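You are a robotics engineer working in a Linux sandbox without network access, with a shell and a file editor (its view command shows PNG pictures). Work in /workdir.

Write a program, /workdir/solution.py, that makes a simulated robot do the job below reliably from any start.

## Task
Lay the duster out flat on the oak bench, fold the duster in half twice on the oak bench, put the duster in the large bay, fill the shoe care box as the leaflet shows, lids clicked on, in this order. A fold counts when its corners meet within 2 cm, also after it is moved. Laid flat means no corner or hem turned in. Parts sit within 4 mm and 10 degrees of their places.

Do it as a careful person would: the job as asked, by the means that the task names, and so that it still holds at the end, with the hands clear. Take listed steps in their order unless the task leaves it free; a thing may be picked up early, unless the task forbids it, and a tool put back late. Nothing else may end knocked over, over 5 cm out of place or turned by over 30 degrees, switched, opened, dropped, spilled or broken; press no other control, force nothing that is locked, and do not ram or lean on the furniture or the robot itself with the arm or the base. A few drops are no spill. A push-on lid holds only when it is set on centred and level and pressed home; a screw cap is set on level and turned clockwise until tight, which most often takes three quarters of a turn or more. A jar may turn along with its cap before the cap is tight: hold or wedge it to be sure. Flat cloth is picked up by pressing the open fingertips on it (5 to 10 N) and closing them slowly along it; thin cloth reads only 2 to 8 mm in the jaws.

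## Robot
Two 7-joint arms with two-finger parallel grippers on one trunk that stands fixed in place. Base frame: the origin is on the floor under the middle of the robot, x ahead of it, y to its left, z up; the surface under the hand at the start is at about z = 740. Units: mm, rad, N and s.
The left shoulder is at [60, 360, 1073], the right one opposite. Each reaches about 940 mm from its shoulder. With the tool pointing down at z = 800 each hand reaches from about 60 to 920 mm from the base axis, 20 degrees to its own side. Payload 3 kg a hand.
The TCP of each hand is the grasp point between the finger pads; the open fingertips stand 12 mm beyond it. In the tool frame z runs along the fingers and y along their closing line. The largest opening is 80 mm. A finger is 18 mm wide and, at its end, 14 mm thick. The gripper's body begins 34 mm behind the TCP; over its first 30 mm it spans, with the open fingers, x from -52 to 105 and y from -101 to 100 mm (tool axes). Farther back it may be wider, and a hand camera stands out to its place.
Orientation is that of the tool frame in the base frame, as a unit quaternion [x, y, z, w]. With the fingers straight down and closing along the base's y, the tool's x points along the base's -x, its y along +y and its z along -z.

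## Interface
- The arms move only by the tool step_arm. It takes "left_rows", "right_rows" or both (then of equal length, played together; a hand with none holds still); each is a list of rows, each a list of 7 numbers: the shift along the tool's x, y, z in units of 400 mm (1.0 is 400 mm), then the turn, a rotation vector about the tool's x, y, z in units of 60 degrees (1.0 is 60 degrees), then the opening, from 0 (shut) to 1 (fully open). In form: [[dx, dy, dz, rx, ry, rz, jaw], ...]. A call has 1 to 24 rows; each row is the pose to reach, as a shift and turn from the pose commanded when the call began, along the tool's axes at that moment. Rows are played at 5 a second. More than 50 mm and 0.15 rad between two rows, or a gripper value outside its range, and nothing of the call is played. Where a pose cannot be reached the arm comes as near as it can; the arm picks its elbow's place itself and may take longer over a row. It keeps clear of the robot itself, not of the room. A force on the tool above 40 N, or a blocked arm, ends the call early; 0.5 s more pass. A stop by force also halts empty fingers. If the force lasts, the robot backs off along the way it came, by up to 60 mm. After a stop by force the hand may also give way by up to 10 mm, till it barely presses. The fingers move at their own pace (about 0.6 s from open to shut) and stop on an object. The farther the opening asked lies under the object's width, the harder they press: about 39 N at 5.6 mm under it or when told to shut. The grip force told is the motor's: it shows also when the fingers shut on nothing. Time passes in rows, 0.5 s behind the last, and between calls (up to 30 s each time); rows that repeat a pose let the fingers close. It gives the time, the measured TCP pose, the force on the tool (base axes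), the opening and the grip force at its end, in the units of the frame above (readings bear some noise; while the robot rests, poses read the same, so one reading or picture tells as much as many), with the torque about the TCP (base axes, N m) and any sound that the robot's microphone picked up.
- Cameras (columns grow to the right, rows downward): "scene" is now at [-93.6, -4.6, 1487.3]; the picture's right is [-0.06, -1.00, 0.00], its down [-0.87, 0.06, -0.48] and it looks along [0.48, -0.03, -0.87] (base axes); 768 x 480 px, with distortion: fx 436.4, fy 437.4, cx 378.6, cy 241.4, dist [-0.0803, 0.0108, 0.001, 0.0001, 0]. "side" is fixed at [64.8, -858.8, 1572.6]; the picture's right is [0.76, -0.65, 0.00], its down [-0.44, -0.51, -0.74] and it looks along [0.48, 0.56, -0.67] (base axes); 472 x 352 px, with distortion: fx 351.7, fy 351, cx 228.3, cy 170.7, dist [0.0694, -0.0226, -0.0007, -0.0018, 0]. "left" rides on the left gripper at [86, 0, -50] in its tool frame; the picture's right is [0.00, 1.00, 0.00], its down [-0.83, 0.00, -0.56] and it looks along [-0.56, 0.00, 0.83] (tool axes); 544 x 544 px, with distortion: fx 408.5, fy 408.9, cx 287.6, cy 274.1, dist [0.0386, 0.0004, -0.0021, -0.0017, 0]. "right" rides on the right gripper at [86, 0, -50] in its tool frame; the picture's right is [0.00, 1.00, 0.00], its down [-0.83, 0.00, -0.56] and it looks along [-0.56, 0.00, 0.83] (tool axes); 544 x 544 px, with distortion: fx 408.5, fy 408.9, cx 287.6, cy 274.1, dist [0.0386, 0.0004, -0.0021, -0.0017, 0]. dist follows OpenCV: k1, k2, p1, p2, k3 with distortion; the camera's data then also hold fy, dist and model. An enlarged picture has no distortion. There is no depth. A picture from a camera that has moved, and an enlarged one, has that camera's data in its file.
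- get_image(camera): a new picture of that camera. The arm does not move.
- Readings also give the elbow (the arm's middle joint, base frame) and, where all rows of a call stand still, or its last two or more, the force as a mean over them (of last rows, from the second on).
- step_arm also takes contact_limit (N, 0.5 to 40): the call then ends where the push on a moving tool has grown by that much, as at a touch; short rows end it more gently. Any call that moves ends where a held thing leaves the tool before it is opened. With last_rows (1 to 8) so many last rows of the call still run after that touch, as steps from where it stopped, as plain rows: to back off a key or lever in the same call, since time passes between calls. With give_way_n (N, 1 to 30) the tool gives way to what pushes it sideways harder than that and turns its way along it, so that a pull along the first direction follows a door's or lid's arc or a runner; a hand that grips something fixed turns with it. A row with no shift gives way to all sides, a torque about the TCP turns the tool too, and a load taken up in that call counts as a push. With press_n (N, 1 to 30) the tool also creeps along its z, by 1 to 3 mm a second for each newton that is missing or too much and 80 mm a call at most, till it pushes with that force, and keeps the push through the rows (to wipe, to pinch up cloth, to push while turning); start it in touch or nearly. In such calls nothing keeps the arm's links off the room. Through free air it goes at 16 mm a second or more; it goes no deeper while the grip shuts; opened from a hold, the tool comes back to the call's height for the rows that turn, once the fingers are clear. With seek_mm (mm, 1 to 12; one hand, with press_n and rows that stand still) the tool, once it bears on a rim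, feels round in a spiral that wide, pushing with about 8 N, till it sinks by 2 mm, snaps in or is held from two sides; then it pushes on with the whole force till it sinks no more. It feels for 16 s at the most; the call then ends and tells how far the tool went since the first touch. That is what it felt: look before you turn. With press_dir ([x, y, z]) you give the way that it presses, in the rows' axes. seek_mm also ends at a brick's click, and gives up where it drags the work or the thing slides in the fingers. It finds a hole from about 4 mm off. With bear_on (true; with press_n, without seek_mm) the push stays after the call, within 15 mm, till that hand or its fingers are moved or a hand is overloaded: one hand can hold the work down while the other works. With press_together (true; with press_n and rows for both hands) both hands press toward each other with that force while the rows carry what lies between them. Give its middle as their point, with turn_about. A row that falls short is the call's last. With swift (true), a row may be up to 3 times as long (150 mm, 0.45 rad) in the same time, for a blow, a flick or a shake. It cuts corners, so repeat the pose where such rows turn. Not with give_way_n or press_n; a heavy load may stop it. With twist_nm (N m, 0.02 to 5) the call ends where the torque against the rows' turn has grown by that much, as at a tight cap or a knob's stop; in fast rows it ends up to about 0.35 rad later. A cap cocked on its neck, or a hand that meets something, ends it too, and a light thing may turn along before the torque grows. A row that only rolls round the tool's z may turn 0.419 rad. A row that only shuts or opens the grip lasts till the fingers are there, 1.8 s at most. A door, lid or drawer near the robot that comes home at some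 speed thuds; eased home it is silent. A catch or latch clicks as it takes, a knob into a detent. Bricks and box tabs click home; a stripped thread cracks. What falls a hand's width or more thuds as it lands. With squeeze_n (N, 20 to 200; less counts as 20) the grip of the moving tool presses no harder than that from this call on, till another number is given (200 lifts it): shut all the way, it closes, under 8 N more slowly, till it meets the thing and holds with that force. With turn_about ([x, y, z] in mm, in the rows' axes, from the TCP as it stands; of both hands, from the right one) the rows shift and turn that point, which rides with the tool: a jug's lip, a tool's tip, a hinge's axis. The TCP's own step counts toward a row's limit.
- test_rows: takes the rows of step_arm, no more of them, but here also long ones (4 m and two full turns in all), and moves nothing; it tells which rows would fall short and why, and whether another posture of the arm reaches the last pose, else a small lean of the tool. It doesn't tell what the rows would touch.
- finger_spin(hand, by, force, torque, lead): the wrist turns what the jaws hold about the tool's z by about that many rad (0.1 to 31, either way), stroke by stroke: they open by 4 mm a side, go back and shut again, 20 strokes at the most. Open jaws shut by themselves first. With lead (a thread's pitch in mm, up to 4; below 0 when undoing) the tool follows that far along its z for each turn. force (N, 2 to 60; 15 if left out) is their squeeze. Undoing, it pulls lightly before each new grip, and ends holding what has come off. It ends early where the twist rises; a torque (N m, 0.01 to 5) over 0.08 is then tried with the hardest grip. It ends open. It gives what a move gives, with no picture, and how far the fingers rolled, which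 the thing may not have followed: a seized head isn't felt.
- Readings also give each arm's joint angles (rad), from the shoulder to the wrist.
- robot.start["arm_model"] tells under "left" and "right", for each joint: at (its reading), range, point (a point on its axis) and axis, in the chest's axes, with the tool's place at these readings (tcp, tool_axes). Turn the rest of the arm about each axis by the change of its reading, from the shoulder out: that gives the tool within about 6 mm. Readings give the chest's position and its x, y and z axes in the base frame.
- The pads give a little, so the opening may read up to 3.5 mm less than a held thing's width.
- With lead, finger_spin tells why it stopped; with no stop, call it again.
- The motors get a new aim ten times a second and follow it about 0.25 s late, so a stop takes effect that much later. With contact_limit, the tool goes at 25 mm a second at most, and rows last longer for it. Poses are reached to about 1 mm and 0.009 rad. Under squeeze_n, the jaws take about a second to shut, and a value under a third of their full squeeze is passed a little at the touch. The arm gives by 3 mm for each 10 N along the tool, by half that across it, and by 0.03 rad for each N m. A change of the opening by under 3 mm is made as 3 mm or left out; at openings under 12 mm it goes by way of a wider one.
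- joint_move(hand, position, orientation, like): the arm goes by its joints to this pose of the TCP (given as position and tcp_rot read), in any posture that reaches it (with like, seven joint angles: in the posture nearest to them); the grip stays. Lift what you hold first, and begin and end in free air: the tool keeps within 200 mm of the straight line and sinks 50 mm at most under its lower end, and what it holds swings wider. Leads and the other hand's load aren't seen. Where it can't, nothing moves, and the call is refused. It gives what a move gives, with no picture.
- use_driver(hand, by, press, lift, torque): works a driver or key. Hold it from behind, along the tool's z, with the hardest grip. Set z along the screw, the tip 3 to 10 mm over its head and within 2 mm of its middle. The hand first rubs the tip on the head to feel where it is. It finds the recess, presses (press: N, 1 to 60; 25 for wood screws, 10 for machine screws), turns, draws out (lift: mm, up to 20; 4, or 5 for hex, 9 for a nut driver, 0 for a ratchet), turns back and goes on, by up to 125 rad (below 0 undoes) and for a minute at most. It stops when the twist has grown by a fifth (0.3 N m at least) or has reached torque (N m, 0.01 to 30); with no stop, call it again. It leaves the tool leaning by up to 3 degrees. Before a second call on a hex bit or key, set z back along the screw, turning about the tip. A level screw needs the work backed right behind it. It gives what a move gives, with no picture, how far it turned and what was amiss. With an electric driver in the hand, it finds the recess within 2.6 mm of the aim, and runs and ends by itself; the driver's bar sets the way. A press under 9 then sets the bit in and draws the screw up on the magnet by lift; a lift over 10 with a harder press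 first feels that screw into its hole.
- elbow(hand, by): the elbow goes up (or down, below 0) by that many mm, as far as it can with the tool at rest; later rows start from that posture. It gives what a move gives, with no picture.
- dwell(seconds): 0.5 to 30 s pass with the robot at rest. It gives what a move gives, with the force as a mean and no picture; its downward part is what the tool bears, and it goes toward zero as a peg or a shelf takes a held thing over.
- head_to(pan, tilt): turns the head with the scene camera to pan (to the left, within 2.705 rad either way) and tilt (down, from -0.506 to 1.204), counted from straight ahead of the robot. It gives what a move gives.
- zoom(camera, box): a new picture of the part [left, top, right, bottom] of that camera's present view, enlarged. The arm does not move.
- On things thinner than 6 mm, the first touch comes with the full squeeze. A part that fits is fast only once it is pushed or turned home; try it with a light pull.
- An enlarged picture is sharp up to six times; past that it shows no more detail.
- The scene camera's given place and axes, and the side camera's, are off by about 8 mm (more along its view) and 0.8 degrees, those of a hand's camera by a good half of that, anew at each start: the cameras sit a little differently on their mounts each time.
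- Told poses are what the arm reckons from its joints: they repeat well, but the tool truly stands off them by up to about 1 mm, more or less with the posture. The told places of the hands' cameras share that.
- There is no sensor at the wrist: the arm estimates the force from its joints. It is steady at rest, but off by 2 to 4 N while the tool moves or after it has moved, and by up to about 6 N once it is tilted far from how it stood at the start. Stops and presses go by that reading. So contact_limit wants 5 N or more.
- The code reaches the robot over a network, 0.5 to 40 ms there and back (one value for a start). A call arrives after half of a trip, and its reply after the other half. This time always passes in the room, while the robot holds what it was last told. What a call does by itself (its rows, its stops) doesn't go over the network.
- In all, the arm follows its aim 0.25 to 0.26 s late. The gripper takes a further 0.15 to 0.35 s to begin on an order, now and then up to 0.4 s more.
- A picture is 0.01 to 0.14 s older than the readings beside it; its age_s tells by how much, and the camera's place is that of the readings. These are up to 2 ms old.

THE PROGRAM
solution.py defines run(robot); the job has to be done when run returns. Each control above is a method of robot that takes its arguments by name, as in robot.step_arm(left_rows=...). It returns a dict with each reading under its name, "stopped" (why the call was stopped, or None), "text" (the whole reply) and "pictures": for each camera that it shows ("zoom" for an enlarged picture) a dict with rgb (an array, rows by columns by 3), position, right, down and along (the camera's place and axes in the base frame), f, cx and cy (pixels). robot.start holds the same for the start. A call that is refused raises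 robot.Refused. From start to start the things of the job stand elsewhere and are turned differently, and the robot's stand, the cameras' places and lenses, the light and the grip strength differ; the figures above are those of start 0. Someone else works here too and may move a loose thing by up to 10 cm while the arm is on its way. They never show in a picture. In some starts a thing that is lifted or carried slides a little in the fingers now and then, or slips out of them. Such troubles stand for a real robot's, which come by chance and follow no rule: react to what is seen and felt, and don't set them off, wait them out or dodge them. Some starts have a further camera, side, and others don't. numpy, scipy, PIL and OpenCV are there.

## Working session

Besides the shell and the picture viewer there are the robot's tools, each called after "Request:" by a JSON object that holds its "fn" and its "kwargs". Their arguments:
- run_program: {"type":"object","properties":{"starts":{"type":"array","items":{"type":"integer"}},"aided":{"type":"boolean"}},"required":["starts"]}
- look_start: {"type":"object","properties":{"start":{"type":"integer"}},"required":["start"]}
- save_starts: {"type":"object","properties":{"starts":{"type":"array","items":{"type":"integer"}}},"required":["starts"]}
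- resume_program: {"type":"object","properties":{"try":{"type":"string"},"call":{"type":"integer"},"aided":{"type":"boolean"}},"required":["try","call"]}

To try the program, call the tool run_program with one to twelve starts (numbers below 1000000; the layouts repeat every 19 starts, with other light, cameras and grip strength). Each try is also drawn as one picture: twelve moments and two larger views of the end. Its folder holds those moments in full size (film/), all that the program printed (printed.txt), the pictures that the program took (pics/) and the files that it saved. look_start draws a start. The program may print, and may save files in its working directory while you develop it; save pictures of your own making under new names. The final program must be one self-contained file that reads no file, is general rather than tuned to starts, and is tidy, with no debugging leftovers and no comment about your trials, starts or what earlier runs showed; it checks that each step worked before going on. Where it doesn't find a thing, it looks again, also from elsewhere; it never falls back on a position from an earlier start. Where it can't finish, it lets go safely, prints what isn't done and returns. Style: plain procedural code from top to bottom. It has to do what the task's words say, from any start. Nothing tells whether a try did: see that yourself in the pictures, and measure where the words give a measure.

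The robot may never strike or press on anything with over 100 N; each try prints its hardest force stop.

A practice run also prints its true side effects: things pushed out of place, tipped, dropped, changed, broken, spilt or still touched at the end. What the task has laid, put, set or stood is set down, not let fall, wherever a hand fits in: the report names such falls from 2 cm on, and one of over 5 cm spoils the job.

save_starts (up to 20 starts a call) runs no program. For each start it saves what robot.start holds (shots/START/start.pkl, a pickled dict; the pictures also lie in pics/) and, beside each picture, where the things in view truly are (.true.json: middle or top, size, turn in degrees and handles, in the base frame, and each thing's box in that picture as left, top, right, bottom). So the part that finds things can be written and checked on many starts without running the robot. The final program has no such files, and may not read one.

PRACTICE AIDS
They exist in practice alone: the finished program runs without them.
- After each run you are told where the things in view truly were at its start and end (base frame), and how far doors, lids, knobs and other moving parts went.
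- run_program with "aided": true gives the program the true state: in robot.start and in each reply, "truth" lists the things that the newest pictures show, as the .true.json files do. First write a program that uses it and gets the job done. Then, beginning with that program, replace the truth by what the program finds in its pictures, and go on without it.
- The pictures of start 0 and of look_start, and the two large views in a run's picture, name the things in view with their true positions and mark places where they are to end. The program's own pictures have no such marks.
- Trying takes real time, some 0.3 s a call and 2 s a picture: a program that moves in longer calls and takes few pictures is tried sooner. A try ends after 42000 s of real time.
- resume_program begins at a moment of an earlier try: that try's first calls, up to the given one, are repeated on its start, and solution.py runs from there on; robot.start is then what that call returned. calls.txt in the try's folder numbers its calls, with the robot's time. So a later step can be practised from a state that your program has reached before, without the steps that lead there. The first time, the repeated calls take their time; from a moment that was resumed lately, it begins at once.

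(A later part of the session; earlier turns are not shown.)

Request:
{"fn": "run_program", "kwargs": {"starts": [570,571,572,573,574,575,576,577,579,581,582,585], "aided": true}}

```text
start 570: the program ran to its end; ended at 238 s after 166 calls; force stops 0; side effects: none; picture: runs/084_start570/film.png
truly, at the start (base frame, mm): duster middle [439.0, -38.0, 758.0], its own corners [[504.0, -127.0, 757.0], [449.0, -74.0, 741.0], [364.0, -21.0, 741.0], [402.0, -136.0, 746.0]], 27% lying open; oak bench top [645.0, -62.0, 740.0], turned -90.0 degrees; large bay top [488.0, -406.0, 748.0], turned -96.0 degrees; shoe care box middle [550.0, -412.0, 758.0], turned -96.0 degrees; polish tin middle [471.0, 247.0, 755.0], turned -94.0 degrees; polish tin middle [482.0, 397.0, 755.0], turned -94.0 degrees; polish tin middle [476.0, 322.0, 755.0], turned -94.0 degrees; polish dauber middle [692.0, 326.0, 790.0], turned -94.0 degrees; polish dauber middle [697.0, 386.0, 790.0], turned -94.0 degrees; shining brush middle [631.0, 270.0, 763.0], turned -94.0 degrees; polish lid middle [561.0, 316.0, 750.0], turned -94.0 degrees; polish lid middle [555.0, 241.0, 750.0], turned -94.0 degrees; polish lid middle [567.0, 390.0, 750.0], turned -94.0 degrees; polish tray middle [576.0, 315.0, 756.0], turned -94.0 degrees; shoe care leaflet middle [775.0, -62.0, 873.0], turned -90.0 degrees; yellow t-shirt middle [742.0, 549.0, 772.0], its own corners (two of the hem, then the upper outer ends) [[821.0, 553.0, 741.0], [749.0, 545.0, 741.0], [693.0, 648.0, 741.0], [796.0, 472.0, 741.0]], the middle of its top edge [658.0, 572.0, 745.0], 20% lying open
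truly, at the end (base frame, mm): duster middle [489.0, -410.0, 752.0], its own corners [[428.0, -333.0, 751.0], [424.0, -336.0, 749.0], [430.0, -332.0, 754.0], [433.0, -332.0, 754.0]], 26% lying open; oak bench top [645.0, -62.0, 740.0], turned -90.0 degrees; large bay top [488.0, -406.0, 748.0], turned -96.0 degrees; shoe care box middle [550.0, -412.0, 758.0], turned -96.0 degrees; polish tin middle [471.0, 247.0, 755.0], turned -94.0 degrees; polish tin middle [482.0, 397.0, 755.0], turned -94.0 degrees; polish tin middle [476.0, 322.0, 755.0], turned -94.0 degrees; polish dauber middle [692.0, 326.0, 790.0], turned -94.0 degrees; polish dauber middle [697.0, 386.0, 790.0], turned -94.0 degrees; shining brush middle [631.0, 270.0, 763.0], turned -94.0 degrees; polish lid middle [561.0, 316.0, 750.0], turned -94.0 degrees; polish lid middle [555.0, 241.0, 750.0], turned -94.0 degrees; polish lid middle [567.0, 390.0, 750.0], turned -94.0 degrees; polish tray middle [576.0, 315.0, 756.0], turned -94.0 degrees; yellow t-shirt middle [742.0, 549.0, 772.0], its own corners (two of the hem, then the upper outer ends) [[821.0, 553.0, 741.0], [749.0, 545.0, 741.0], [693.0, 648.0, 741.0], [796.0, 472.0, 741.0]], the middle of its top edge [658.0, 572.0, 745.0], 20% lying open

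start 571: the program ran to its end; ended at 266 s after 179 calls; force stops 1, the hardest at 40 N; side effects: none; picture: runs/084_start571/film.png
truly, at the start (base frame, mm): duster middle [539.0, -138.0, 758.0], its own corners [[604.0, -227.0, 757.0], [549.0, -174.0, 741.0], [464.0, -121.0, 741.0], [502.0, -236.0, 746.0]], 27% lying open; oak bench top [745.0, -162.0, 740.0], turned -90.0 degrees; large bay top [546.0, -499.0, 748.0], turned -82.0 degrees; shoe care box middle [608.0, -490.0, 758.0], turned -82.0 degrees; polish tin middle [563.0, 116.0, 755.0], turned -91.0 degrees; polish tin middle [564.0, 266.0, 755.0], turned -91.0 degrees; polish tin middle [564.0, 191.0, 755.0], turned -91.0 degrees; polish dauber middle [779.0, 209.0, 790.0], turned -91.0 degrees; polish dauber middle [779.0, 269.0, 790.0], turned -91.0 degrees; shining brush middle [721.0, 149.0, 763.0], turned -91.0 degrees; polish lid middle [649.0, 190.0, 750.0], turned -91.0 degrees; polish lid middle [648.0, 115.0, 750.0], turned -91.0 degrees; polish lid middle [649.0, 265.0, 750.0], turned -91.0 degrees; polish tray middle [664.0, 190.0, 756.0], turned -91.0 degrees; shoe care leaflet middle [884.0, -172.0, 873.0], turned -92.0 degrees; yellow t-shirt middle [842.0, 449.0, 772.0], its own corners (two of the hem, then the upper outer ends) [[921.0, 453.0, 741.0], [849.0, 445.0, 741.0], [793.0, 548.0, 741.0], [897.0, 372.0, 741.0]], the middle of its top edge [758.0, 472.0, 745.0], 20% lying open
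truly, at the end (base frame, mm): duster middle [549.0, -500.0, 752.0], its own corners [[471.0, -442.0, 750.0], [474.0, -443.0, 749.0], [470.0, -441.0, 756.0], [471.0, -439.0, 752.0]], 26% lying open; oak bench top [745.0, -162.0, 740.0], turned -90.0 degrees; large bay top [546.0, -499.0, 748.0], turned -82.0 degrees; shoe care box middle [608.0, -490.0, 758.0], turned -82.0 degrees; polish tin middle [563.0, 116.0, 755.0], turned -91.0 degrees; polish tin middle [564.0, 266.0, 755.0], turned -91.0 degrees; polish tin middle [564.0, 191.0, 755.0], turned -91.0 degrees; polish dauber middle [779.0, 209.0, 790.0], turned -91.0 degrees; polish dauber middle [779.0, 269.0, 790.0], turned -91.0 degrees; shining brush middle [721.0, 149.0, 763.0], turned -91.0 degrees; polish lid middle [649.0, 190.0, 750.0], turned -91.0 degrees; polish lid middle [648.0, 115.0, 750.0], turned -91.0 degrees; polish lid middle [649.0, 265.0, 750.0], turned -91.0 degrees; polish tray middle [664.0, 190.0, 756.0], turned -91.0 degrees

start 572: the program ran to its end; ended at 269 s after 173 calls; force stops 0; side effects: none; picture: runs/084_start572/film.png
truly, at the start (base frame, mm): duster middle [539.0, 62.0, 758.0], its own corners [[604.0, -27.0, 757.0], [549.0, 26.0, 741.0], [464.0, 79.0, 741.0], [502.0, -36.0, 746.0]], 27% lying open; oak bench top [745.0, 38.0, 740.0], turned -90.0 degrees; large bay top [617.0, -260.0, 748.0], turned -98.0 degrees; shoe care box middle [679.0, -268.0, 758.0], turned -98.0 degrees; polish tin middle [560.0, 293.0, 755.0], turned -90.0 degrees; polish tin middle [560.0, 443.0, 755.0], turned -90.0 degrees; polish tin middle [560.0, 368.0, 755.0], turned -90.0 degrees; polish dauber middle [775.0, 388.0, 790.0], turned -90.0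 degrees; polish dauber middle [775.0, 448.0, 790.0], turned -90.0 degrees; shining brush middle [718.0, 328.0, 763.0], turned -90.0 degrees; polish lid middle [645.0, 368.0, 750.0], turned -90.0 degrees; polish lid middle [645.0, 293.0, 750.0], turned -90.0 degrees; polish lid middle [645.0, 443.0, 750.0], turned -90.0 degrees; polish tray middle [660.0, 368.0, 756.0], turned -90.0 degrees
truly, at the end (base frame, mm): duster middle [621.0, -262.0, 752.0], its own corners [[560.0, -186.0, 750.0], [565.0, -186.0, 749.0], [564.0, -186.0, 754.0], [565.0, -183.0, 752.0]], 26% lying open; oak bench top [745.0, 38.0, 740.0], turned -90.0 degrees; large bay top [617.0, -260.0, 748.0], turned -98.0 degrees; shoe care box middle [679.0, -268.0, 758.0], turned -98.0 degrees; polish tin middle [560.0, 293.0, 755.0], turned -90.0 degrees; polish tin middle [560.0, 443.0, 755.0], turned -90.0 degrees; polish tin middle [560.0, 368.0, 755.0], turned -90.0 degrees; polish dauber middle [775.0, 388.0, 790.0], turned -90.0 degrees; polish dauber middle [775.0, 448.0, 790.0], turned -90.0 degrees; shining brush middle [718.0, 328.0, 763.0], turned -90.0 degrees; polish lid middle [645.0, 368.0, 750.0], turned -90.0 degrees; polish lid middle [645.0, 293.0, 750.0], turned -90.0 degrees; polish lid middle [645.0, 443.0, 750.0], turned -90.0 degrees; polish tray middle [660.0, 368.0, 756.0], turned -90.0 degrees

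start 573: the program ran to its end; ended at 260 s after 171 calls; force stops 0; side effects: none; picture: runs/084_start573/film.png
truly, at the start (base frame, mm): duster middle [539.0, -38.0, 758.0], its own corners [[604.0, -127.0, 757.0], [549.0, -74.0, 741.0], [464.0, -21.0, 741.0], [502.0, -136.0, 746.0]], 27% lying open; oak bench top [745.0, -62.0, 740.0], turned -90.0 degrees; large bay top [568.0, -354.0, 748.0], turned -105.0 degrees; shoe care box middle [629.0, -370.0, 758.0], turned -105.0 degrees; polish tin middle [574.0, 218.0, 755.0], turned -91.0 degrees; polish tin middle [576.0, 368.0, 755.0], turned -91.0 degrees; polish tin middle [575.0, 293.0, 755.0], turned -91.0 degrees; polish dauber middle [790.0, 310.0, 790.0], turned -91.0 degrees; polish dauber middle [791.0, 370.0, 790.0], turned -91.0 degrees; shining brush middle [733.0, 251.0, 763.0], turned -91.0 degrees; polish lid middle [660.0, 292.0, 750.0], turned -91.0 degrees; polish lid middle [659.0, 217.0, 750.0], turned -91.0 degrees; polish lid middle [661.0, 367.0, 750.0], turned -91.0 degrees; polish tray middle [675.0, 292.0, 756.0], turned -91.0 degrees; shoe care leaflet middle [875.0, -62.0, 873.0], turned -90.0 degrees
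truly, at the end (base frame, mm): duster middle [573.0, -357.0, 752.0], its own corners [[527.0, -270.0, 750.0], [532.0, -272.0, 749.0], [527.0, -273.0, 753.0], [530.0, -270.0, 753.0]], 26% lying open; oak bench top [745.0, -62.0, 740.0], turned -90.0 degrees; large bay top [568.0, -354.0, 748.0], turned -105.0 degrees; shoe care box middle [629.0, -370.0, 758.0], turned -105.0 degrees; polish tin middle [574.0, 218.0, 755.0], turned -91.0 degrees; polish tin middle [576.0, 368.0, 755.0], turned -91.0 degrees; polish tin middle [575.0, 293.0, 755.0], turned -91.0 degrees; polish dauber middle [790.0, 310.0, 790.0], turned -91.0 degrees; polish dauber middle [791.0, 370.0, 790.0], turned -91.0 degrees; shining brush middle [733.0, 251.0, 763.0], turned -91.0 degrees; polish lid middle [660.0, 292.0, 750.0], turned -91.0 degrees; polish lid middle [659.0, 217.0, 750.0], turned -91.0 degrees; polish lid middle [661.0, 367.0, 750.0], turned -91.0 degrees; polish tray middle [675.0, 292.0, 756.0], turned -91.0 degrees

start 574: the program ran to its end; ended at 247 s after 170 calls; force stops 0; side effects: none; picture: runs/084_start574/film.png
truly, at the start (base frame, mm): duster middle [489.0, 12.0, 758.0], its own corners [[554.0, -77.0, 757.0], [499.0, -24.0, 741.0], [414.0, 29.0, 741.0], [452.0, -86.0, 746.0]], 27% lying open; oak bench top [695.0, -12.0, 740.0], turned -90.0 degrees; large bay top [537.0, -342.0, 748.0], turned -97.0 degrees; shoe care box middle [599.0, -350.0, 758.0], turned -97.0 degrees; polish tin middle [510.0, 244.0, 755.0], turned -90.0 degrees; polish tin middle [510.0, 394.0, 755.0], turned -90.0 degrees; polish tin middle [510.0, 319.0, 755.0], turned -90.0 degrees; polish dauber middle [725.0, 339.0, 790.0], turned -90.0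 degrees; polish dauber middle [725.0, 399.0, 790.0], turned -90.0 degrees; shining brush middle [668.0, 279.0, 763.0], turned -90.0 degrees; polish lid middle [595.0, 319.0, 750.0], turned -90.0 degrees; polish lid middle [595.0, 244.0, 750.0], turned -90.0 degrees; polish lid middle [595.0, 394.0, 750.0], turned -90.0 degrees; polish tray middle [610.0, 319.0, 756.0], turned -90.0 degrees; shoe care leaflet middle [825.0, -12.0, 873.0], turned -90.0 degrees
truly, at the end (base frame, mm): duster middle [537.0, -343.0, 752.0], its own corners [[487.0, -258.0, 752.0], [491.0, -265.0, 749.0], [472.0, -273.0, 750.0], [481.0, -258.0, 750.0]], 27% lying open; oak bench top [695.0, -12.0, 740.0], turned -90.0 degrees; large bay top [537.0, -342.0, 748.0], turned -97.0 degrees; shoe care box middle [599.0, -350.0, 758.0], turned -97.0 degrees; polish tin middle [510.0, 244.0, 755.0], turned -90.0 degrees; polish tin middle [510.0, 394.0, 755.0], turned -90.0 degrees; polish tin middle [510.0, 319.0, 755.0], turned -90.0 degrees; polish dauber middle [725.0, 339.0, 790.0], turned -90.0 degrees; polish dauber middle [725.0, 399.0, 790.0], turned -90.0 degrees; shining brush middle [668.0, 279.0, 763.0], turned -90.0 degrees; polish lid middle [595.0, 319.0, 750.0], turned -90.0 degrees; polish lid middle [595.0, 244.0, 750.0], turned -90.0 degrees; polish lid middle [595.0, 394.0, 750.0], turned -90.0 degrees; polish tray middle [610.0, 319.0, 756.0], turned -90.0 degrees

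start 575: the program ran to its end; ended at 257 s after 173 calls; force stops 1, the hardest at 40 N; side effects: none; picture: runs/084_start575/film.png
truly, at the start (base frame, mm): duster middle [489.0, 62.0, 758.0], its own corners [[554.0, -27.0, 757.0], [499.0, 26.0, 741.0], [414.0, 79.0, 741.0], [452.0, -36.0, 746.0]], 27% lying open; oak bench top [695.0, 38.0, 740.0], turned -90.0 degrees; large bay top [540.0, -304.0, 748.0], turned -97.0 degrees; shoe care box middle [602.0, -312.0, 758.0], turned -97.0 degrees; polish tin middle [507.0, 316.0, 755.0], turned -95.0 degrees; polish tin middle [520.0, 466.0, 755.0], turned -95.0 degrees; polish tin middle [513.0, 391.0, 755.0], turned -95.0 degrees; polish dauber middle [729.0, 392.0, 790.0], turned -95.0 degrees; polish dauber middle [735.0, 452.0, 790.0], turned -95.0 degrees; shining brush middle [667.0, 337.0, 763.0], turned -95.0 degrees; polish lid middle [598.0, 383.0, 750.0], turned -95.0 degrees; polish lid middle [592.0, 309.0, 750.0], turned -95.0 degrees; polish lid middle [605.0, 458.0, 750.0], turned -95.0 degrees; polish tray middle [613.0, 382.0, 756.0], turned -95.0 degrees; shoe care leaflet middle [825.0, 38.0, 873.0], turned -90.0 degrees
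truly, at the end (base frame, mm): duster middle [545.0, -300.0, 752.0], its own corners [[494.0, -212.0, 750.0], [490.0, -226.0, 749.0], [486.0, -227.0, 758.0], [496.0, -212.0, 752.0]], 27% lying open; oak bench top [695.0, 38.0, 740.0], turned -90.0 degrees; large bay top [540.0, -304.0, 748.0], turned -97.0 degrees; shoe care box middle [602.0, -312.0, 758.0], turned -97.0 degrees; polish tin middle [507.0, 316.0, 755.0], turned -95.0 degrees; polish tin middle [520.0, 466.0, 755.0], turned -95.0 degrees; polish tin middle [513.0, 391.0, 755.0], turned -95.0 degrees; polish dauber middle [729.0, 392.0, 790.0], turned -95.0 degrees; polish dauber middle [735.0, 452.0, 790.0], turned -95.0 degrees; shining brush middle [667.0, 337.0, 763.0], turned -95.0 degrees; polish lid middle [598.0, 383.0, 750.0], turned -95.0 degrees; polish lid middle [592.0, 309.0, 750.0], turned -95.0 degrees; polish lid middle [605.0, 458.0, 750.0], turned -95.0 degrees; polish tray middle [613.0, 382.0, 756.0], turned -95.0 degrees

start 576: the program ran to its end; ended at 272 s after 173 calls; force stops 0; side effects: none; picture: runs/084_start576/film.png
truly, at the start (base frame, mm): duster middle [439.0, 12.0, 758.0], its own corners [[504.0, -77.0, 757.0], [449.0, -24.0, 741.0], [364.0, 29.0, 741.0], [402.0, -86.0, 746.0]], 27% lying open; oak bench top [645.0, -12.0, 740.0], turned -90.0 degrees; large bay top [481.0, -314.0, 748.0], turned -121.0 degrees; shoe care box middle [535.0, -346.0, 758.0], turned -121.0 degrees; polish tin middle [474.0, 269.0, 755.0], turned -90.0 degrees; polish tin middle [473.0, 419.0, 755.0], turned -90.0 degrees; polish tin middle [473.0, 344.0, 755.0], turned -90.0 degrees; polish dauber middle [688.0, 365.0, 790.0], turned -90.0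 degrees; polish dauber middle [688.0, 425.0, 790.0], turned -90.0 degrees; shining brush middle [632.0, 305.0, 763.0], turned -90.0 degrees; polish lid middle [558.0, 344.0, 750.0], turned -90.0 degrees; polish lid middle [559.0, 269.0, 750.0], turned -90.0 degrees; polish lid middle [558.0, 419.0, 750.0], turned -90.0 degrees; polish tray middle [573.0, 344.0, 756.0], turned -90.0 degrees; shoe care leaflet middle [775.0, -12.0, 873.0], turned -90.0 degrees
truly, at the end (base frame, mm): duster middle [483.0, -316.0, 752.0], its own corners [[458.0, -222.0, 750.0], [462.0, -222.0, 749.0], [459.0, -223.0, 752.0], [465.0, -222.0, 752.0]], 26% lying open; oak bench top [645.0, -12.0, 740.0], turned -90.0 degrees; large bay top [481.0, -314.0, 748.0], turned -121.0 degrees; shoe care box middle [535.0, -346.0, 758.0], turned -121.0 degrees; polish tin middle [474.0, 269.0, 755.0], turned -90.0 degrees; polish tin middle [473.0, 419.0, 755.0], turned -90.0 degrees; polish tin middle [473.0, 344.0, 755.0], turned -90.0 degrees; polish dauber middle [688.0, 365.0, 790.0], turned -90.0 degrees; polish dauber middle [688.0, 425.0, 790.0], turned -90.0 degrees; shining brush middle [632.0, 305.0, 763.0], turned -90.0 degrees; polish lid middle [558.0, 344.0, 750.0], turned -90.0 degrees; polish lid middle [559.0, 269.0, 750.0], turned -90.0 degrees; polish lid middle [558.0, 419.0, 750.0], turned -90.0 degrees; polish tray middle [573.0, 344.0, 756.0], turned -90.0 degrees; yellow t-shirt middle [742.0, 599.0, 772.0], its own corners (two of the hem, then the upper outer ends) [[821.0, 603.0, 741.0], [749.0, 595.0, 741.0], [693.0, 697.0, 741.0], [797.0, 522.0, 741.0]], the middle of its top edge [658.0, 621.0, 745.0], 20% lying open

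start 577: the program ran to its end; ended at 274 s after 175 calls; force stops 0; side effects: none; picture: runs/084_start577/film.png
truly, at the start (base frame, mm): duster middle [439.0, -38.0, 758.0], its own corners [[504.0, -127.0, 757.0], [449.0, -74.0, 741.0], [364.0, -21.0, 741.0], [402.0, -136.0, 746.0]], 27% lying open; oak bench top [645.0, -62.0, 740.0], turned -90.0 degrees; large bay top [466.0, -317.0, 748.0], turned -117.0 degrees; shoe care box middle [522.0, -346.0, 758.0], turned -117.0 degrees; polish tin middle [493.0, 231.0, 755.0], turned -91.0 degrees; polish tin middle [494.0, 381.0, 755.0], turned -91.0 degrees; polish tin middle [493.0, 306.0, 755.0], turned -91.0 degrees; polish dauber middle [709.0, 323.0, 790.0], turned -91.0 degrees; polish dauber middle [709.0, 383.0, 790.0], turned -91.0 degrees; shining brush middle [651.0, 264.0, 763.0], turned -91.0 degrees; polish lid middle [578.0, 305.0, 750.0], turned -91.0 degrees; polish lid middle [578.0, 230.0, 750.0], turned -91.0 degrees; polish lid middle [579.0, 380.0, 750.0], turned -91.0 degrees; polish tray middle [593.0, 305.0, 756.0], turned -91.0 degrees; shoe care leaflet middle [781.0, -58.0, 873.0], turned -90.0 degrees; yellow t-shirt middle [742.0, 549.0, 772.0], its own corners (two of the hem, then the upper outer ends) [[821.0, 553.0, 741.0], [749.0, 545.0, 741.0], [693.0, 647.0, 741.0], [797.0, 472.0, 741.0]], the middle of its top edge [658.0, 571.0, 745.0], 20% lying open
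truly, at the end (base frame, mm): duster middle [469.0, -323.0, 752.0], its own corners [[440.0, -229.0, 751.0], [445.0, -230.0, 749.0], [446.0, -230.0, 754.0], [448.0, -229.0, 753.0]], 26% lying open; oak bench top [645.0, -62.0, 740.0], turned -90.0 degrees; large bay top [466.0, -317.0, 748.0], turned -117.0 degrees; shoe care box middle [522.0, -346.0, 758.0], turned -117.0 degrees; polish tin middle [493.0, 231.0, 755.0], turned -91.0 degrees; polish tin middle [494.0, 381.0, 755.0], turned -91.0 degrees; polish tin middle [493.0, 306.0, 755.0], turned -91.0 degrees; polish dauber middle [709.0, 323.0, 790.0], turned -91.0 degrees; polish dauber middle [709.0, 383.0, 790.0], turned -91.0 degrees; shining brush middle [651.0, 264.0, 763.0], turned -91.0 degrees; polish lid middle [578.0, 305.0, 750.0], turned -91.0 degrees; polish lid middle [578.0, 230.0, 750.0], turned -91.0 degrees; polish lid middle [579.0, 380.0, 750.0], turned -91.0 degrees; polish tray middle [593.0, 305.0, 756.0], turned -91.0 degrees; yellow t-shirt middle [742.0, 549.0, 772.0], its own corners (two of the hem, then the upper outer ends) [[821.0, 553.0, 741.0], [749.0, 545.0, 741.0], [693.0, 647.0, 741.0], [797.0, 472.0, 741.0]], the middle of its top edge [658.0, 571.0, 745.0], 20% lying open

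start 579: the program ran to its end; ended at 260 s after 167 calls; force stops 0; side effects: none; picture: runs/084_start579/film.png
truly, at the start (base frame, mm): duster middle [489.0, 62.0, 758.0], its own corners [[554.0, -27.0, 757.0], [499.0, 26.0, 741.0], [414.0, 79.0, 741.0], [452.0, -36.0, 746.0]], 27% lying open; oak bench top [695.0, 38.0, 740.0], turned -90.0 degrees; large bay top [555.0, -264.0, 748.0], turned -121.0 degrees; shoe care box middle [609.0, -296.0, 758.0], turned -121.0 degrees; polish tin middle [538.0, 334.0, 755.0], turned -93.0 degrees; polish tin middle [546.0, 484.0, 755.0], turned -93.0 degrees; polish tin middle [542.0, 409.0, 755.0], turned -93.0 degrees; polish dauber middle [758.0, 418.0, 790.0], turned -93.0 degrees; polish dauber middle [761.0, 478.0, 790.0], turned -93.0 degrees; shining brush middle [698.0, 361.0, 763.0], turned -93.0 degrees; polish lid middle [627.0, 405.0, 750.0], turned -93.0 degrees; polish lid middle [623.0, 330.0, 750.0], turned -93.0 degrees; polish lid middle [631.0, 480.0, 750.0], turned -93.0 degrees; polish tray middle [642.0, 404.0, 756.0], turned -93.0 degrees; shoe care leaflet middle [835.0, 43.0, 873.0], turned -90.0 degrees
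truly, at the end (base frame, mm): duster middle [554.0, -267.0, 752.0], its own corners [[526.0, -172.0, 751.0], [526.0, -175.0, 749.0], [530.0, -172.0, 755.0], [530.0, -173.0, 753.0]], 26% lying open; oak bench top [695.0, 38.0, 740.0], turned -90.0 degrees; large bay top [555.0, -264.0, 748.0], turned -121.0 degrees; shoe care box middle [609.0, -296.0, 758.0], turned -121.0 degrees; polish tin middle [538.0, 334.0, 755.0], turned -93.0 degrees; polish tin middle [546.0, 484.0, 755.0], turned -93.0 degrees; polish tin middle [542.0, 409.0, 755.0], turned -93.0 degrees; polish dauber middle [758.0, 418.0, 790.0], turned -93.0 degrees; polish dauber middle [761.0, 478.0, 790.0], turned -93.0 degrees; shining brush middle [698.0, 361.0, 763.0], turned -93.0 degrees; polish lid middle [627.0, 405.0, 750.0], turned -93.0 degrees; polish lid middle [623.0, 330.0, 750.0], turned -93.0 degrees; polish lid middle [631.0, 480.0, 750.0], turned -93.0 degrees; polish tray middle [642.0, 404.0, 756.0], turned -93.0 degrees

start 581: the program ran to its end; ended at 260 s after 173 calls; force stops 0; side effects: none; picture: runs/084_start581/film.png
truly, at the start (base frame, mm): duster middle [439.0, -88.0, 758.0], its own corners [[504.0, -177.0, 757.0], [449.0, -124.0, 741.0], [364.0, -71.0, 741.0], [402.0, -186.0, 746.0]], 27% lying open; oak bench top [645.0, -112.0, 740.0], turned -90.0 degrees; large bay top [478.0, -354.0, 748.0], turned -117.0 degrees; shoe care box middle [534.0, -382.0, 758.0], turned -117.0 degrees; polish tin middle [478.0, 170.0, 755.0], turned -87.0 degrees; polish tin middle [470.0, 319.0, 755.0], turned -87.0 degrees; polish tin middle [474.0, 245.0, 755.0], turned -87.0 degrees; polish dauber middle [688.0, 276.0, 790.0], turned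 -87.0 degrees; polish dauber middle [685.0, 336.0, 790.0], turned -87.0 degrees; shining brush middle [634.0, 213.0, 763.0], turned -87.0 degrees; polish lid middle [559.0, 249.0, 750.0], turned -87.0 degrees; polish lid middle [563.0, 174.0, 750.0], turned -87.0 degrees; polish lid middle [555.0, 324.0, 750.0], turned -87.0 degrees; shoe care leaflet middle [775.0, -112.0, 873.0], turned -90.0 degrees; polish tray middle [574.0, 250.0, 756.0], turned -87.0 degrees
truly, at the end (base frame, mm): duster middle [478.0, -357.0, 752.0], its own corners [[444.0, -264.0, 751.0], [444.0, -267.0, 749.0], [447.0, -262.0, 752.0], [452.0, -264.0, 752.0]], 26% lying open; oak bench top [645.0, -112.0, 740.0], turned -90.0 degrees; large bay top [478.0, -354.0, 748.0], turned -117.0 degrees; shoe care box middle [534.0, -382.0, 758.0], turned -117.0 degrees; polish tin middle [478.0, 170.0, 755.0], turned -87.0 degrees; polish tin middle [470.0, 319.0, 755.0], turned -87.0 degrees; polish tin middle [474.0, 245.0, 755.0], turned -87.0 degrees; polish dauber middle [688.0, 276.0, 790.0], turned -87.0 degrees; polish dauber middle [685.0, 336.0, 790.0], turned -87.0 degrees; shining brush middle [634.0, 213.0, 763.0], turned -87.0 degrees; polish lid middle [559.0, 249.0, 750.0], turned -87.0 degrees; polish lid middle [563.0, 174.0, 750.0], turned -87.0 degrees; polish lid middle [555.0, 324.0, 750.0], turned -87.0 degrees; polish tray middle [574.0, 250.0, 756.0], turned -87.0 degrees; yellow t-shirt middle [742.0, 499.0, 772.0], its own corners (two of the hem, then the upper outer ends) [[821.0, 503.0, 741.0], [749.0, 495.0, 741.0], [693.0, 598.0, 741.0], [797.0, 422.0, 741.0]], the middle of its top edge [658.0, 522.0, 745.0], 20% lying open; shoe care leaflet middle [775.0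, -112.0, 873.0], turned -90.0 degrees

start 582: the program ran to its end; ended at 278 s after 188 calls; force stops 0; side effects: none; picture: runs/084_start582/film.png
truly, at the start (base frame, mm): duster middle [439.0, -138.0, 758.0], its own corners [[504.0, -227.0, 757.0], [449.0, -174.0, 741.0], [364.0, -121.0, 741.0], [402.0, -236.0, 746.0]], 27% lying open; oak bench top [645.0, -162.0, 740.0], turned -90.0 degrees; large bay top [458.0, -450.0, 748.0], turned -115.0 degrees; shoe care box middle [515.0, -475.0, 758.0], turned -115.0 degrees; polish tin middle [458.0, 122.0, 755.0], turned -94.0 degrees; polish tin middle [469.0, 272.0, 755.0], turned -94.0 degrees; polish tin middle [464.0, 197.0, 755.0], turned -94.0 degrees; polish dauber middle [680.0, 201.0, 790.0], turned -94.0 degrees; polish dauber middle [684.0, 261.0, 790.0], turned -94.0 degrees; shining brush middle [618.0, 145.0, 763.0], turned -94.0 degrees; polish lid middle [549.0, 190.0, 750.0], turned -94.0 degrees; polish lid middle [543.0, 116.0, 750.0], turned -94.0 degrees; polish lid middle [554.0, 265.0, 750.0], turned -94.0 degrees; polish tray middle [563.0, 189.0, 756.0], turned -94.0 degrees; shoe care leaflet middle [788.0, -174.0, 873.0], turned -92.0 degrees
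truly, at the end (base frame, mm): duster middle [457.0, -453.0, 752.0], its own corners [[420.0, -362.0, 750.0], [425.0, -363.0, 749.0], [421.0, -362.0, 752.0], [425.0, -361.0, 752.0]], 26% lying open; oak bench top [645.0, -162.0, 740.0], turned -90.0 degrees; large bay top [458.0, -450.0, 748.0], turned -115.0 degrees; shoe care box middle [515.0, -475.0, 758.0], turned -115.0 degrees; polish tin middle [458.0, 122.0, 755.0], turned -94.0 degrees; polish tin middle [469.0, 272.0, 755.0], turned -94.0 degrees; polish tin middle [464.0, 197.0, 755.0], turned -94.0 degrees; polish dauber middle [680.0, 201.0, 790.0], turned -94.0 degrees; polish dauber middle [684.0, 261.0, 790.0], turned -94.0 degrees; shining brush middle [618.0, 145.0, 763.0], turned -94.0 degrees; polish lid middle [549.0, 190.0, 750.0], turned -94.0 degrees; polish lid middle [543.0, 116.0, 750.0], turned -94.0 degrees; polish lid middle [554.0, 265.0, 750.0], turned -94.0 degrees; yellow t-shirt middle [742.0, 449.0, 772.0], its own corners (two of the hem, then the upper outer ends) [[821.0, 453.0, 741.0], [749.0, 445.0, 741.0], [693.0, 548.0, 741.0], [797.0, 372.0, 741.0]], the middle of its top edge [658.0, 472.0, 745.0], 20% lying open; polish tray middle [563.0, 189.0, 756.0], turned -94.0 degrees; shoe care leaflet middle [788.0, -174.0, 873.0], turned -92.0 degrees

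start 585: the program ran to its end; ended at 273 s after 170 calls; force stops 0; side effects: none; picture: runs/084_start585/film.png
truly, at the start (base frame, mm): duster middle [589.0, 12.0, 758.0], its own corners [[654.0, -77.0, 757.0], [599.0, -23.0, 741.0], [514.0, 29.0, 741.0], [552.0, -86.0, 746.0]], 27% lying open; oak bench top [795.0, -12.0, 740.0], turned -90.0 degrees; large bay top [605.0, -251.0, 748.0], turned -112.0 degrees; shoe care box middle [664.0, -274.0, 758.0], turned -112.0 degrees; polish tin middle [608.0, 295.0, 755.0], turned -98.0 degrees; polish tin middle [629.0, 443.0, 755.0], turned -98.0 degrees; polish tin middle [619.0, 369.0, 755.0], turned -98.0 degrees; polish dauber middle [835.0, 359.0, 790.0], turned -98.0 degrees; polish dauber middle [843.0, 418.0, 790.0], turned -98.0 degrees; shining brush middle [770.0, 307.0, 763.0], turned -98.0 degrees; polish lid middle [703.0, 357.0, 750.0], turned -98.0 degrees; polish lid middle [692.0, 283.0, 750.0], turned -98.0 degrees; polish lid middle [713.0, 431.0, 750.0], turned -98.0 degrees; polish tray middle [718.0, 355.0, 756.0], turned -98.0 degrees
truly, at the end (base frame, mm): duster middle [610.0, -257.0, 752.0], its own corners [[573.0, -166.0, 751.0], [576.0, -166.0, 749.0], [574.0, -166.0, 753.0], [578.0, -165.0, 753.0]], 26% lying open; oak bench top [795.0, -12.0, 740.0], turned -90.0 degrees; large bay top [605.0, -251.0, 748.0], turned -112.0 degrees; shoe care box middle [664.0, -274.0, 758.0], turned -112.0 degrees; polish tin middle [608.0, 295.0, 755.0], turned -98.0 degrees; polish tin middle [629.0, 443.0, 755.0], turned -98.0 degrees; polish tin middle [619.0, 369.0, 755.0], turned -98.0 degrees; polish dauber middle [835.0, 359.0, 790.0], turned -98.0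 degrees; polish dauber middle [843.0, 418.0, 790.0], turned -98.0 degrees; shining brush middle [770.0, 307.0, 763.0], turned -98.0 degrees; polish lid middle [703.0, 357.0, 750.0], turned -98.0 degrees; polish lid middle [692.0, 283.0, 750.0], turned -98.0 degrees; polish lid middle [713.0, 431.0, 750.0], turned -98.0 degrees; polish tray middle [718.0, 355.0, 756.0], turned -98.0 degrees
```

```bash
cd /workdir && python3 tmp/g2.py 084 | cut -c1-330
```

```text
570 0 L[-5,0,13] R[-5,-1,1] | LAN:23 [-20,-4],[2,0],[2,4] | pr3.6 | S26 [-19,-7],[5,4],[1,5] y201 | p3.5 | SQU:24 [-18,-1],[5,4],[3,5] | p3.5 | bay11 [-3,-4],[1,2],[1,5]
571 1 L[4,9,7] R[-3,6,4] | LAN:17 [-8,2],[8,0],[6,2] | pr6.9 | S18 [-7,2],[10,3],[7,2] y183 | p5.3 | SQU:13 [-6,2],[6,3],[5,2] | p5.6 | bay8 [-1,3],[1,-1],[3,0]
572 2 L[1,6,13] R[-3,4,1] | LAN:18 [-12,-1],[5,4],[5,4] | pr6.2 | S26 [-14,-2],[8,10],[4,4] y185 | p4.1 | SQU:10 [1,6],[0,5],[6,7] | p5.4 | bay6 [1,5],[1,4],[4,5]
573 3 L[-1,5,13] R[-5,0,1] | LAN:10 [-10,0],[-2,1],[-2,3] | pr6.5 | S11 [-10,-1],[0,2],[-1,3] y190 | p4.0 | SQU:7 [-1,5],[-2,1],[3,6] | p5.6 | bay6 [-1,5],[-3,1],[1,3]
574 4 L[-1,7,15] R[2,-1,1] | LAN:19 [-6,4],[-13,-14],[-5,-10] | pr7.0 | S20 [-6,4],[-12,-16],[-3,-9] y183 | p2.0 | SQU:21 [-6,4],[-16,-13],[-2,-8] | p2.0 | bay21 [-7,5],[-16,-13],[-1,-6]
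575 5 L[0,7,12] R[-1,2,6] | LAN:16 [-15,-4],[0,-1],[-1,1] | pr4.2 | S20 [-16,-3],[3,1],[1,1] y181 | p2.0 | SQU:17 [-16,-5],[-11,-5],[0,1] | p2.3 | bay19 [-14,-2],[-16,-6],[0,2]
576 6 L[0,6,12] R[-3,3,2] | LAN:12 [-7,2],[3,1],[5,4] | pr7.3 | S14 [-8,0],[5,2],[6,4] y185 | p3.8 | SQU:11 [1,4],[-2,-1],[6,7] | p2.7 | bay7 [2,3],[0,1],[4,6]
577 7 L[2,7,13] R[-4,-1,1] | LAN:14 [-10,2],[-1,3],[3,6] | pr6.9 | S15 [-10,1],[1,7],[3,7] y186 | p5.2 | SQU:10 [0,8],[1,6],[4,9] | p3.6 | bay8 [1,5],[2,6],[4,7]
579 8 L[0,6,13] R[-6,2,1] | LAN:23 [-21,0],[2,1],[-1,3] | pr5.2 | S20 [-20,-5],[-1,2],[-1,3] y200 | p5.5 | SQU:18 [-18,2],[0,2],[0,3] | p3.5 | bay8 [-3,2],[2,3],[1,4]
581 9 L[4,6,13] R[-2,-5,0] | LAN:15 [-7,-1],[-1,-3],[5,8] | pr4.1 | S16 [-8,-1],[2,1],[5,8] y179 | p5.0 | SQU:15 [-8,-1],[1,1],[4,8] | p5.3 | bay9 [-3,1],[3,2],[4,7]
582 10 L[3,10,13] R[-3,5,3] | LAN:12 [-9,3],[2,0],[3,2] | pr3.5 | S11 [-8,2],[1,1],[2,3] y198 | p5.3 | SQU:8 [0,7],[-3,1],[3,6] | p3.3 | bay5 [1,5],[0,1],[3,4]
585 11 L[1,6,13] R[-4,0,1] | LAN:14 [-11,-2],[0,-2],[2,2] | pr7.2 | S14 [-12,-3],[0,0],[1,2] y194 | p4.0 | SQU:9 [0,4],[-1,2],[4,8] | p5.2 | bay5 [1,3],[0,1],[3,4]
```

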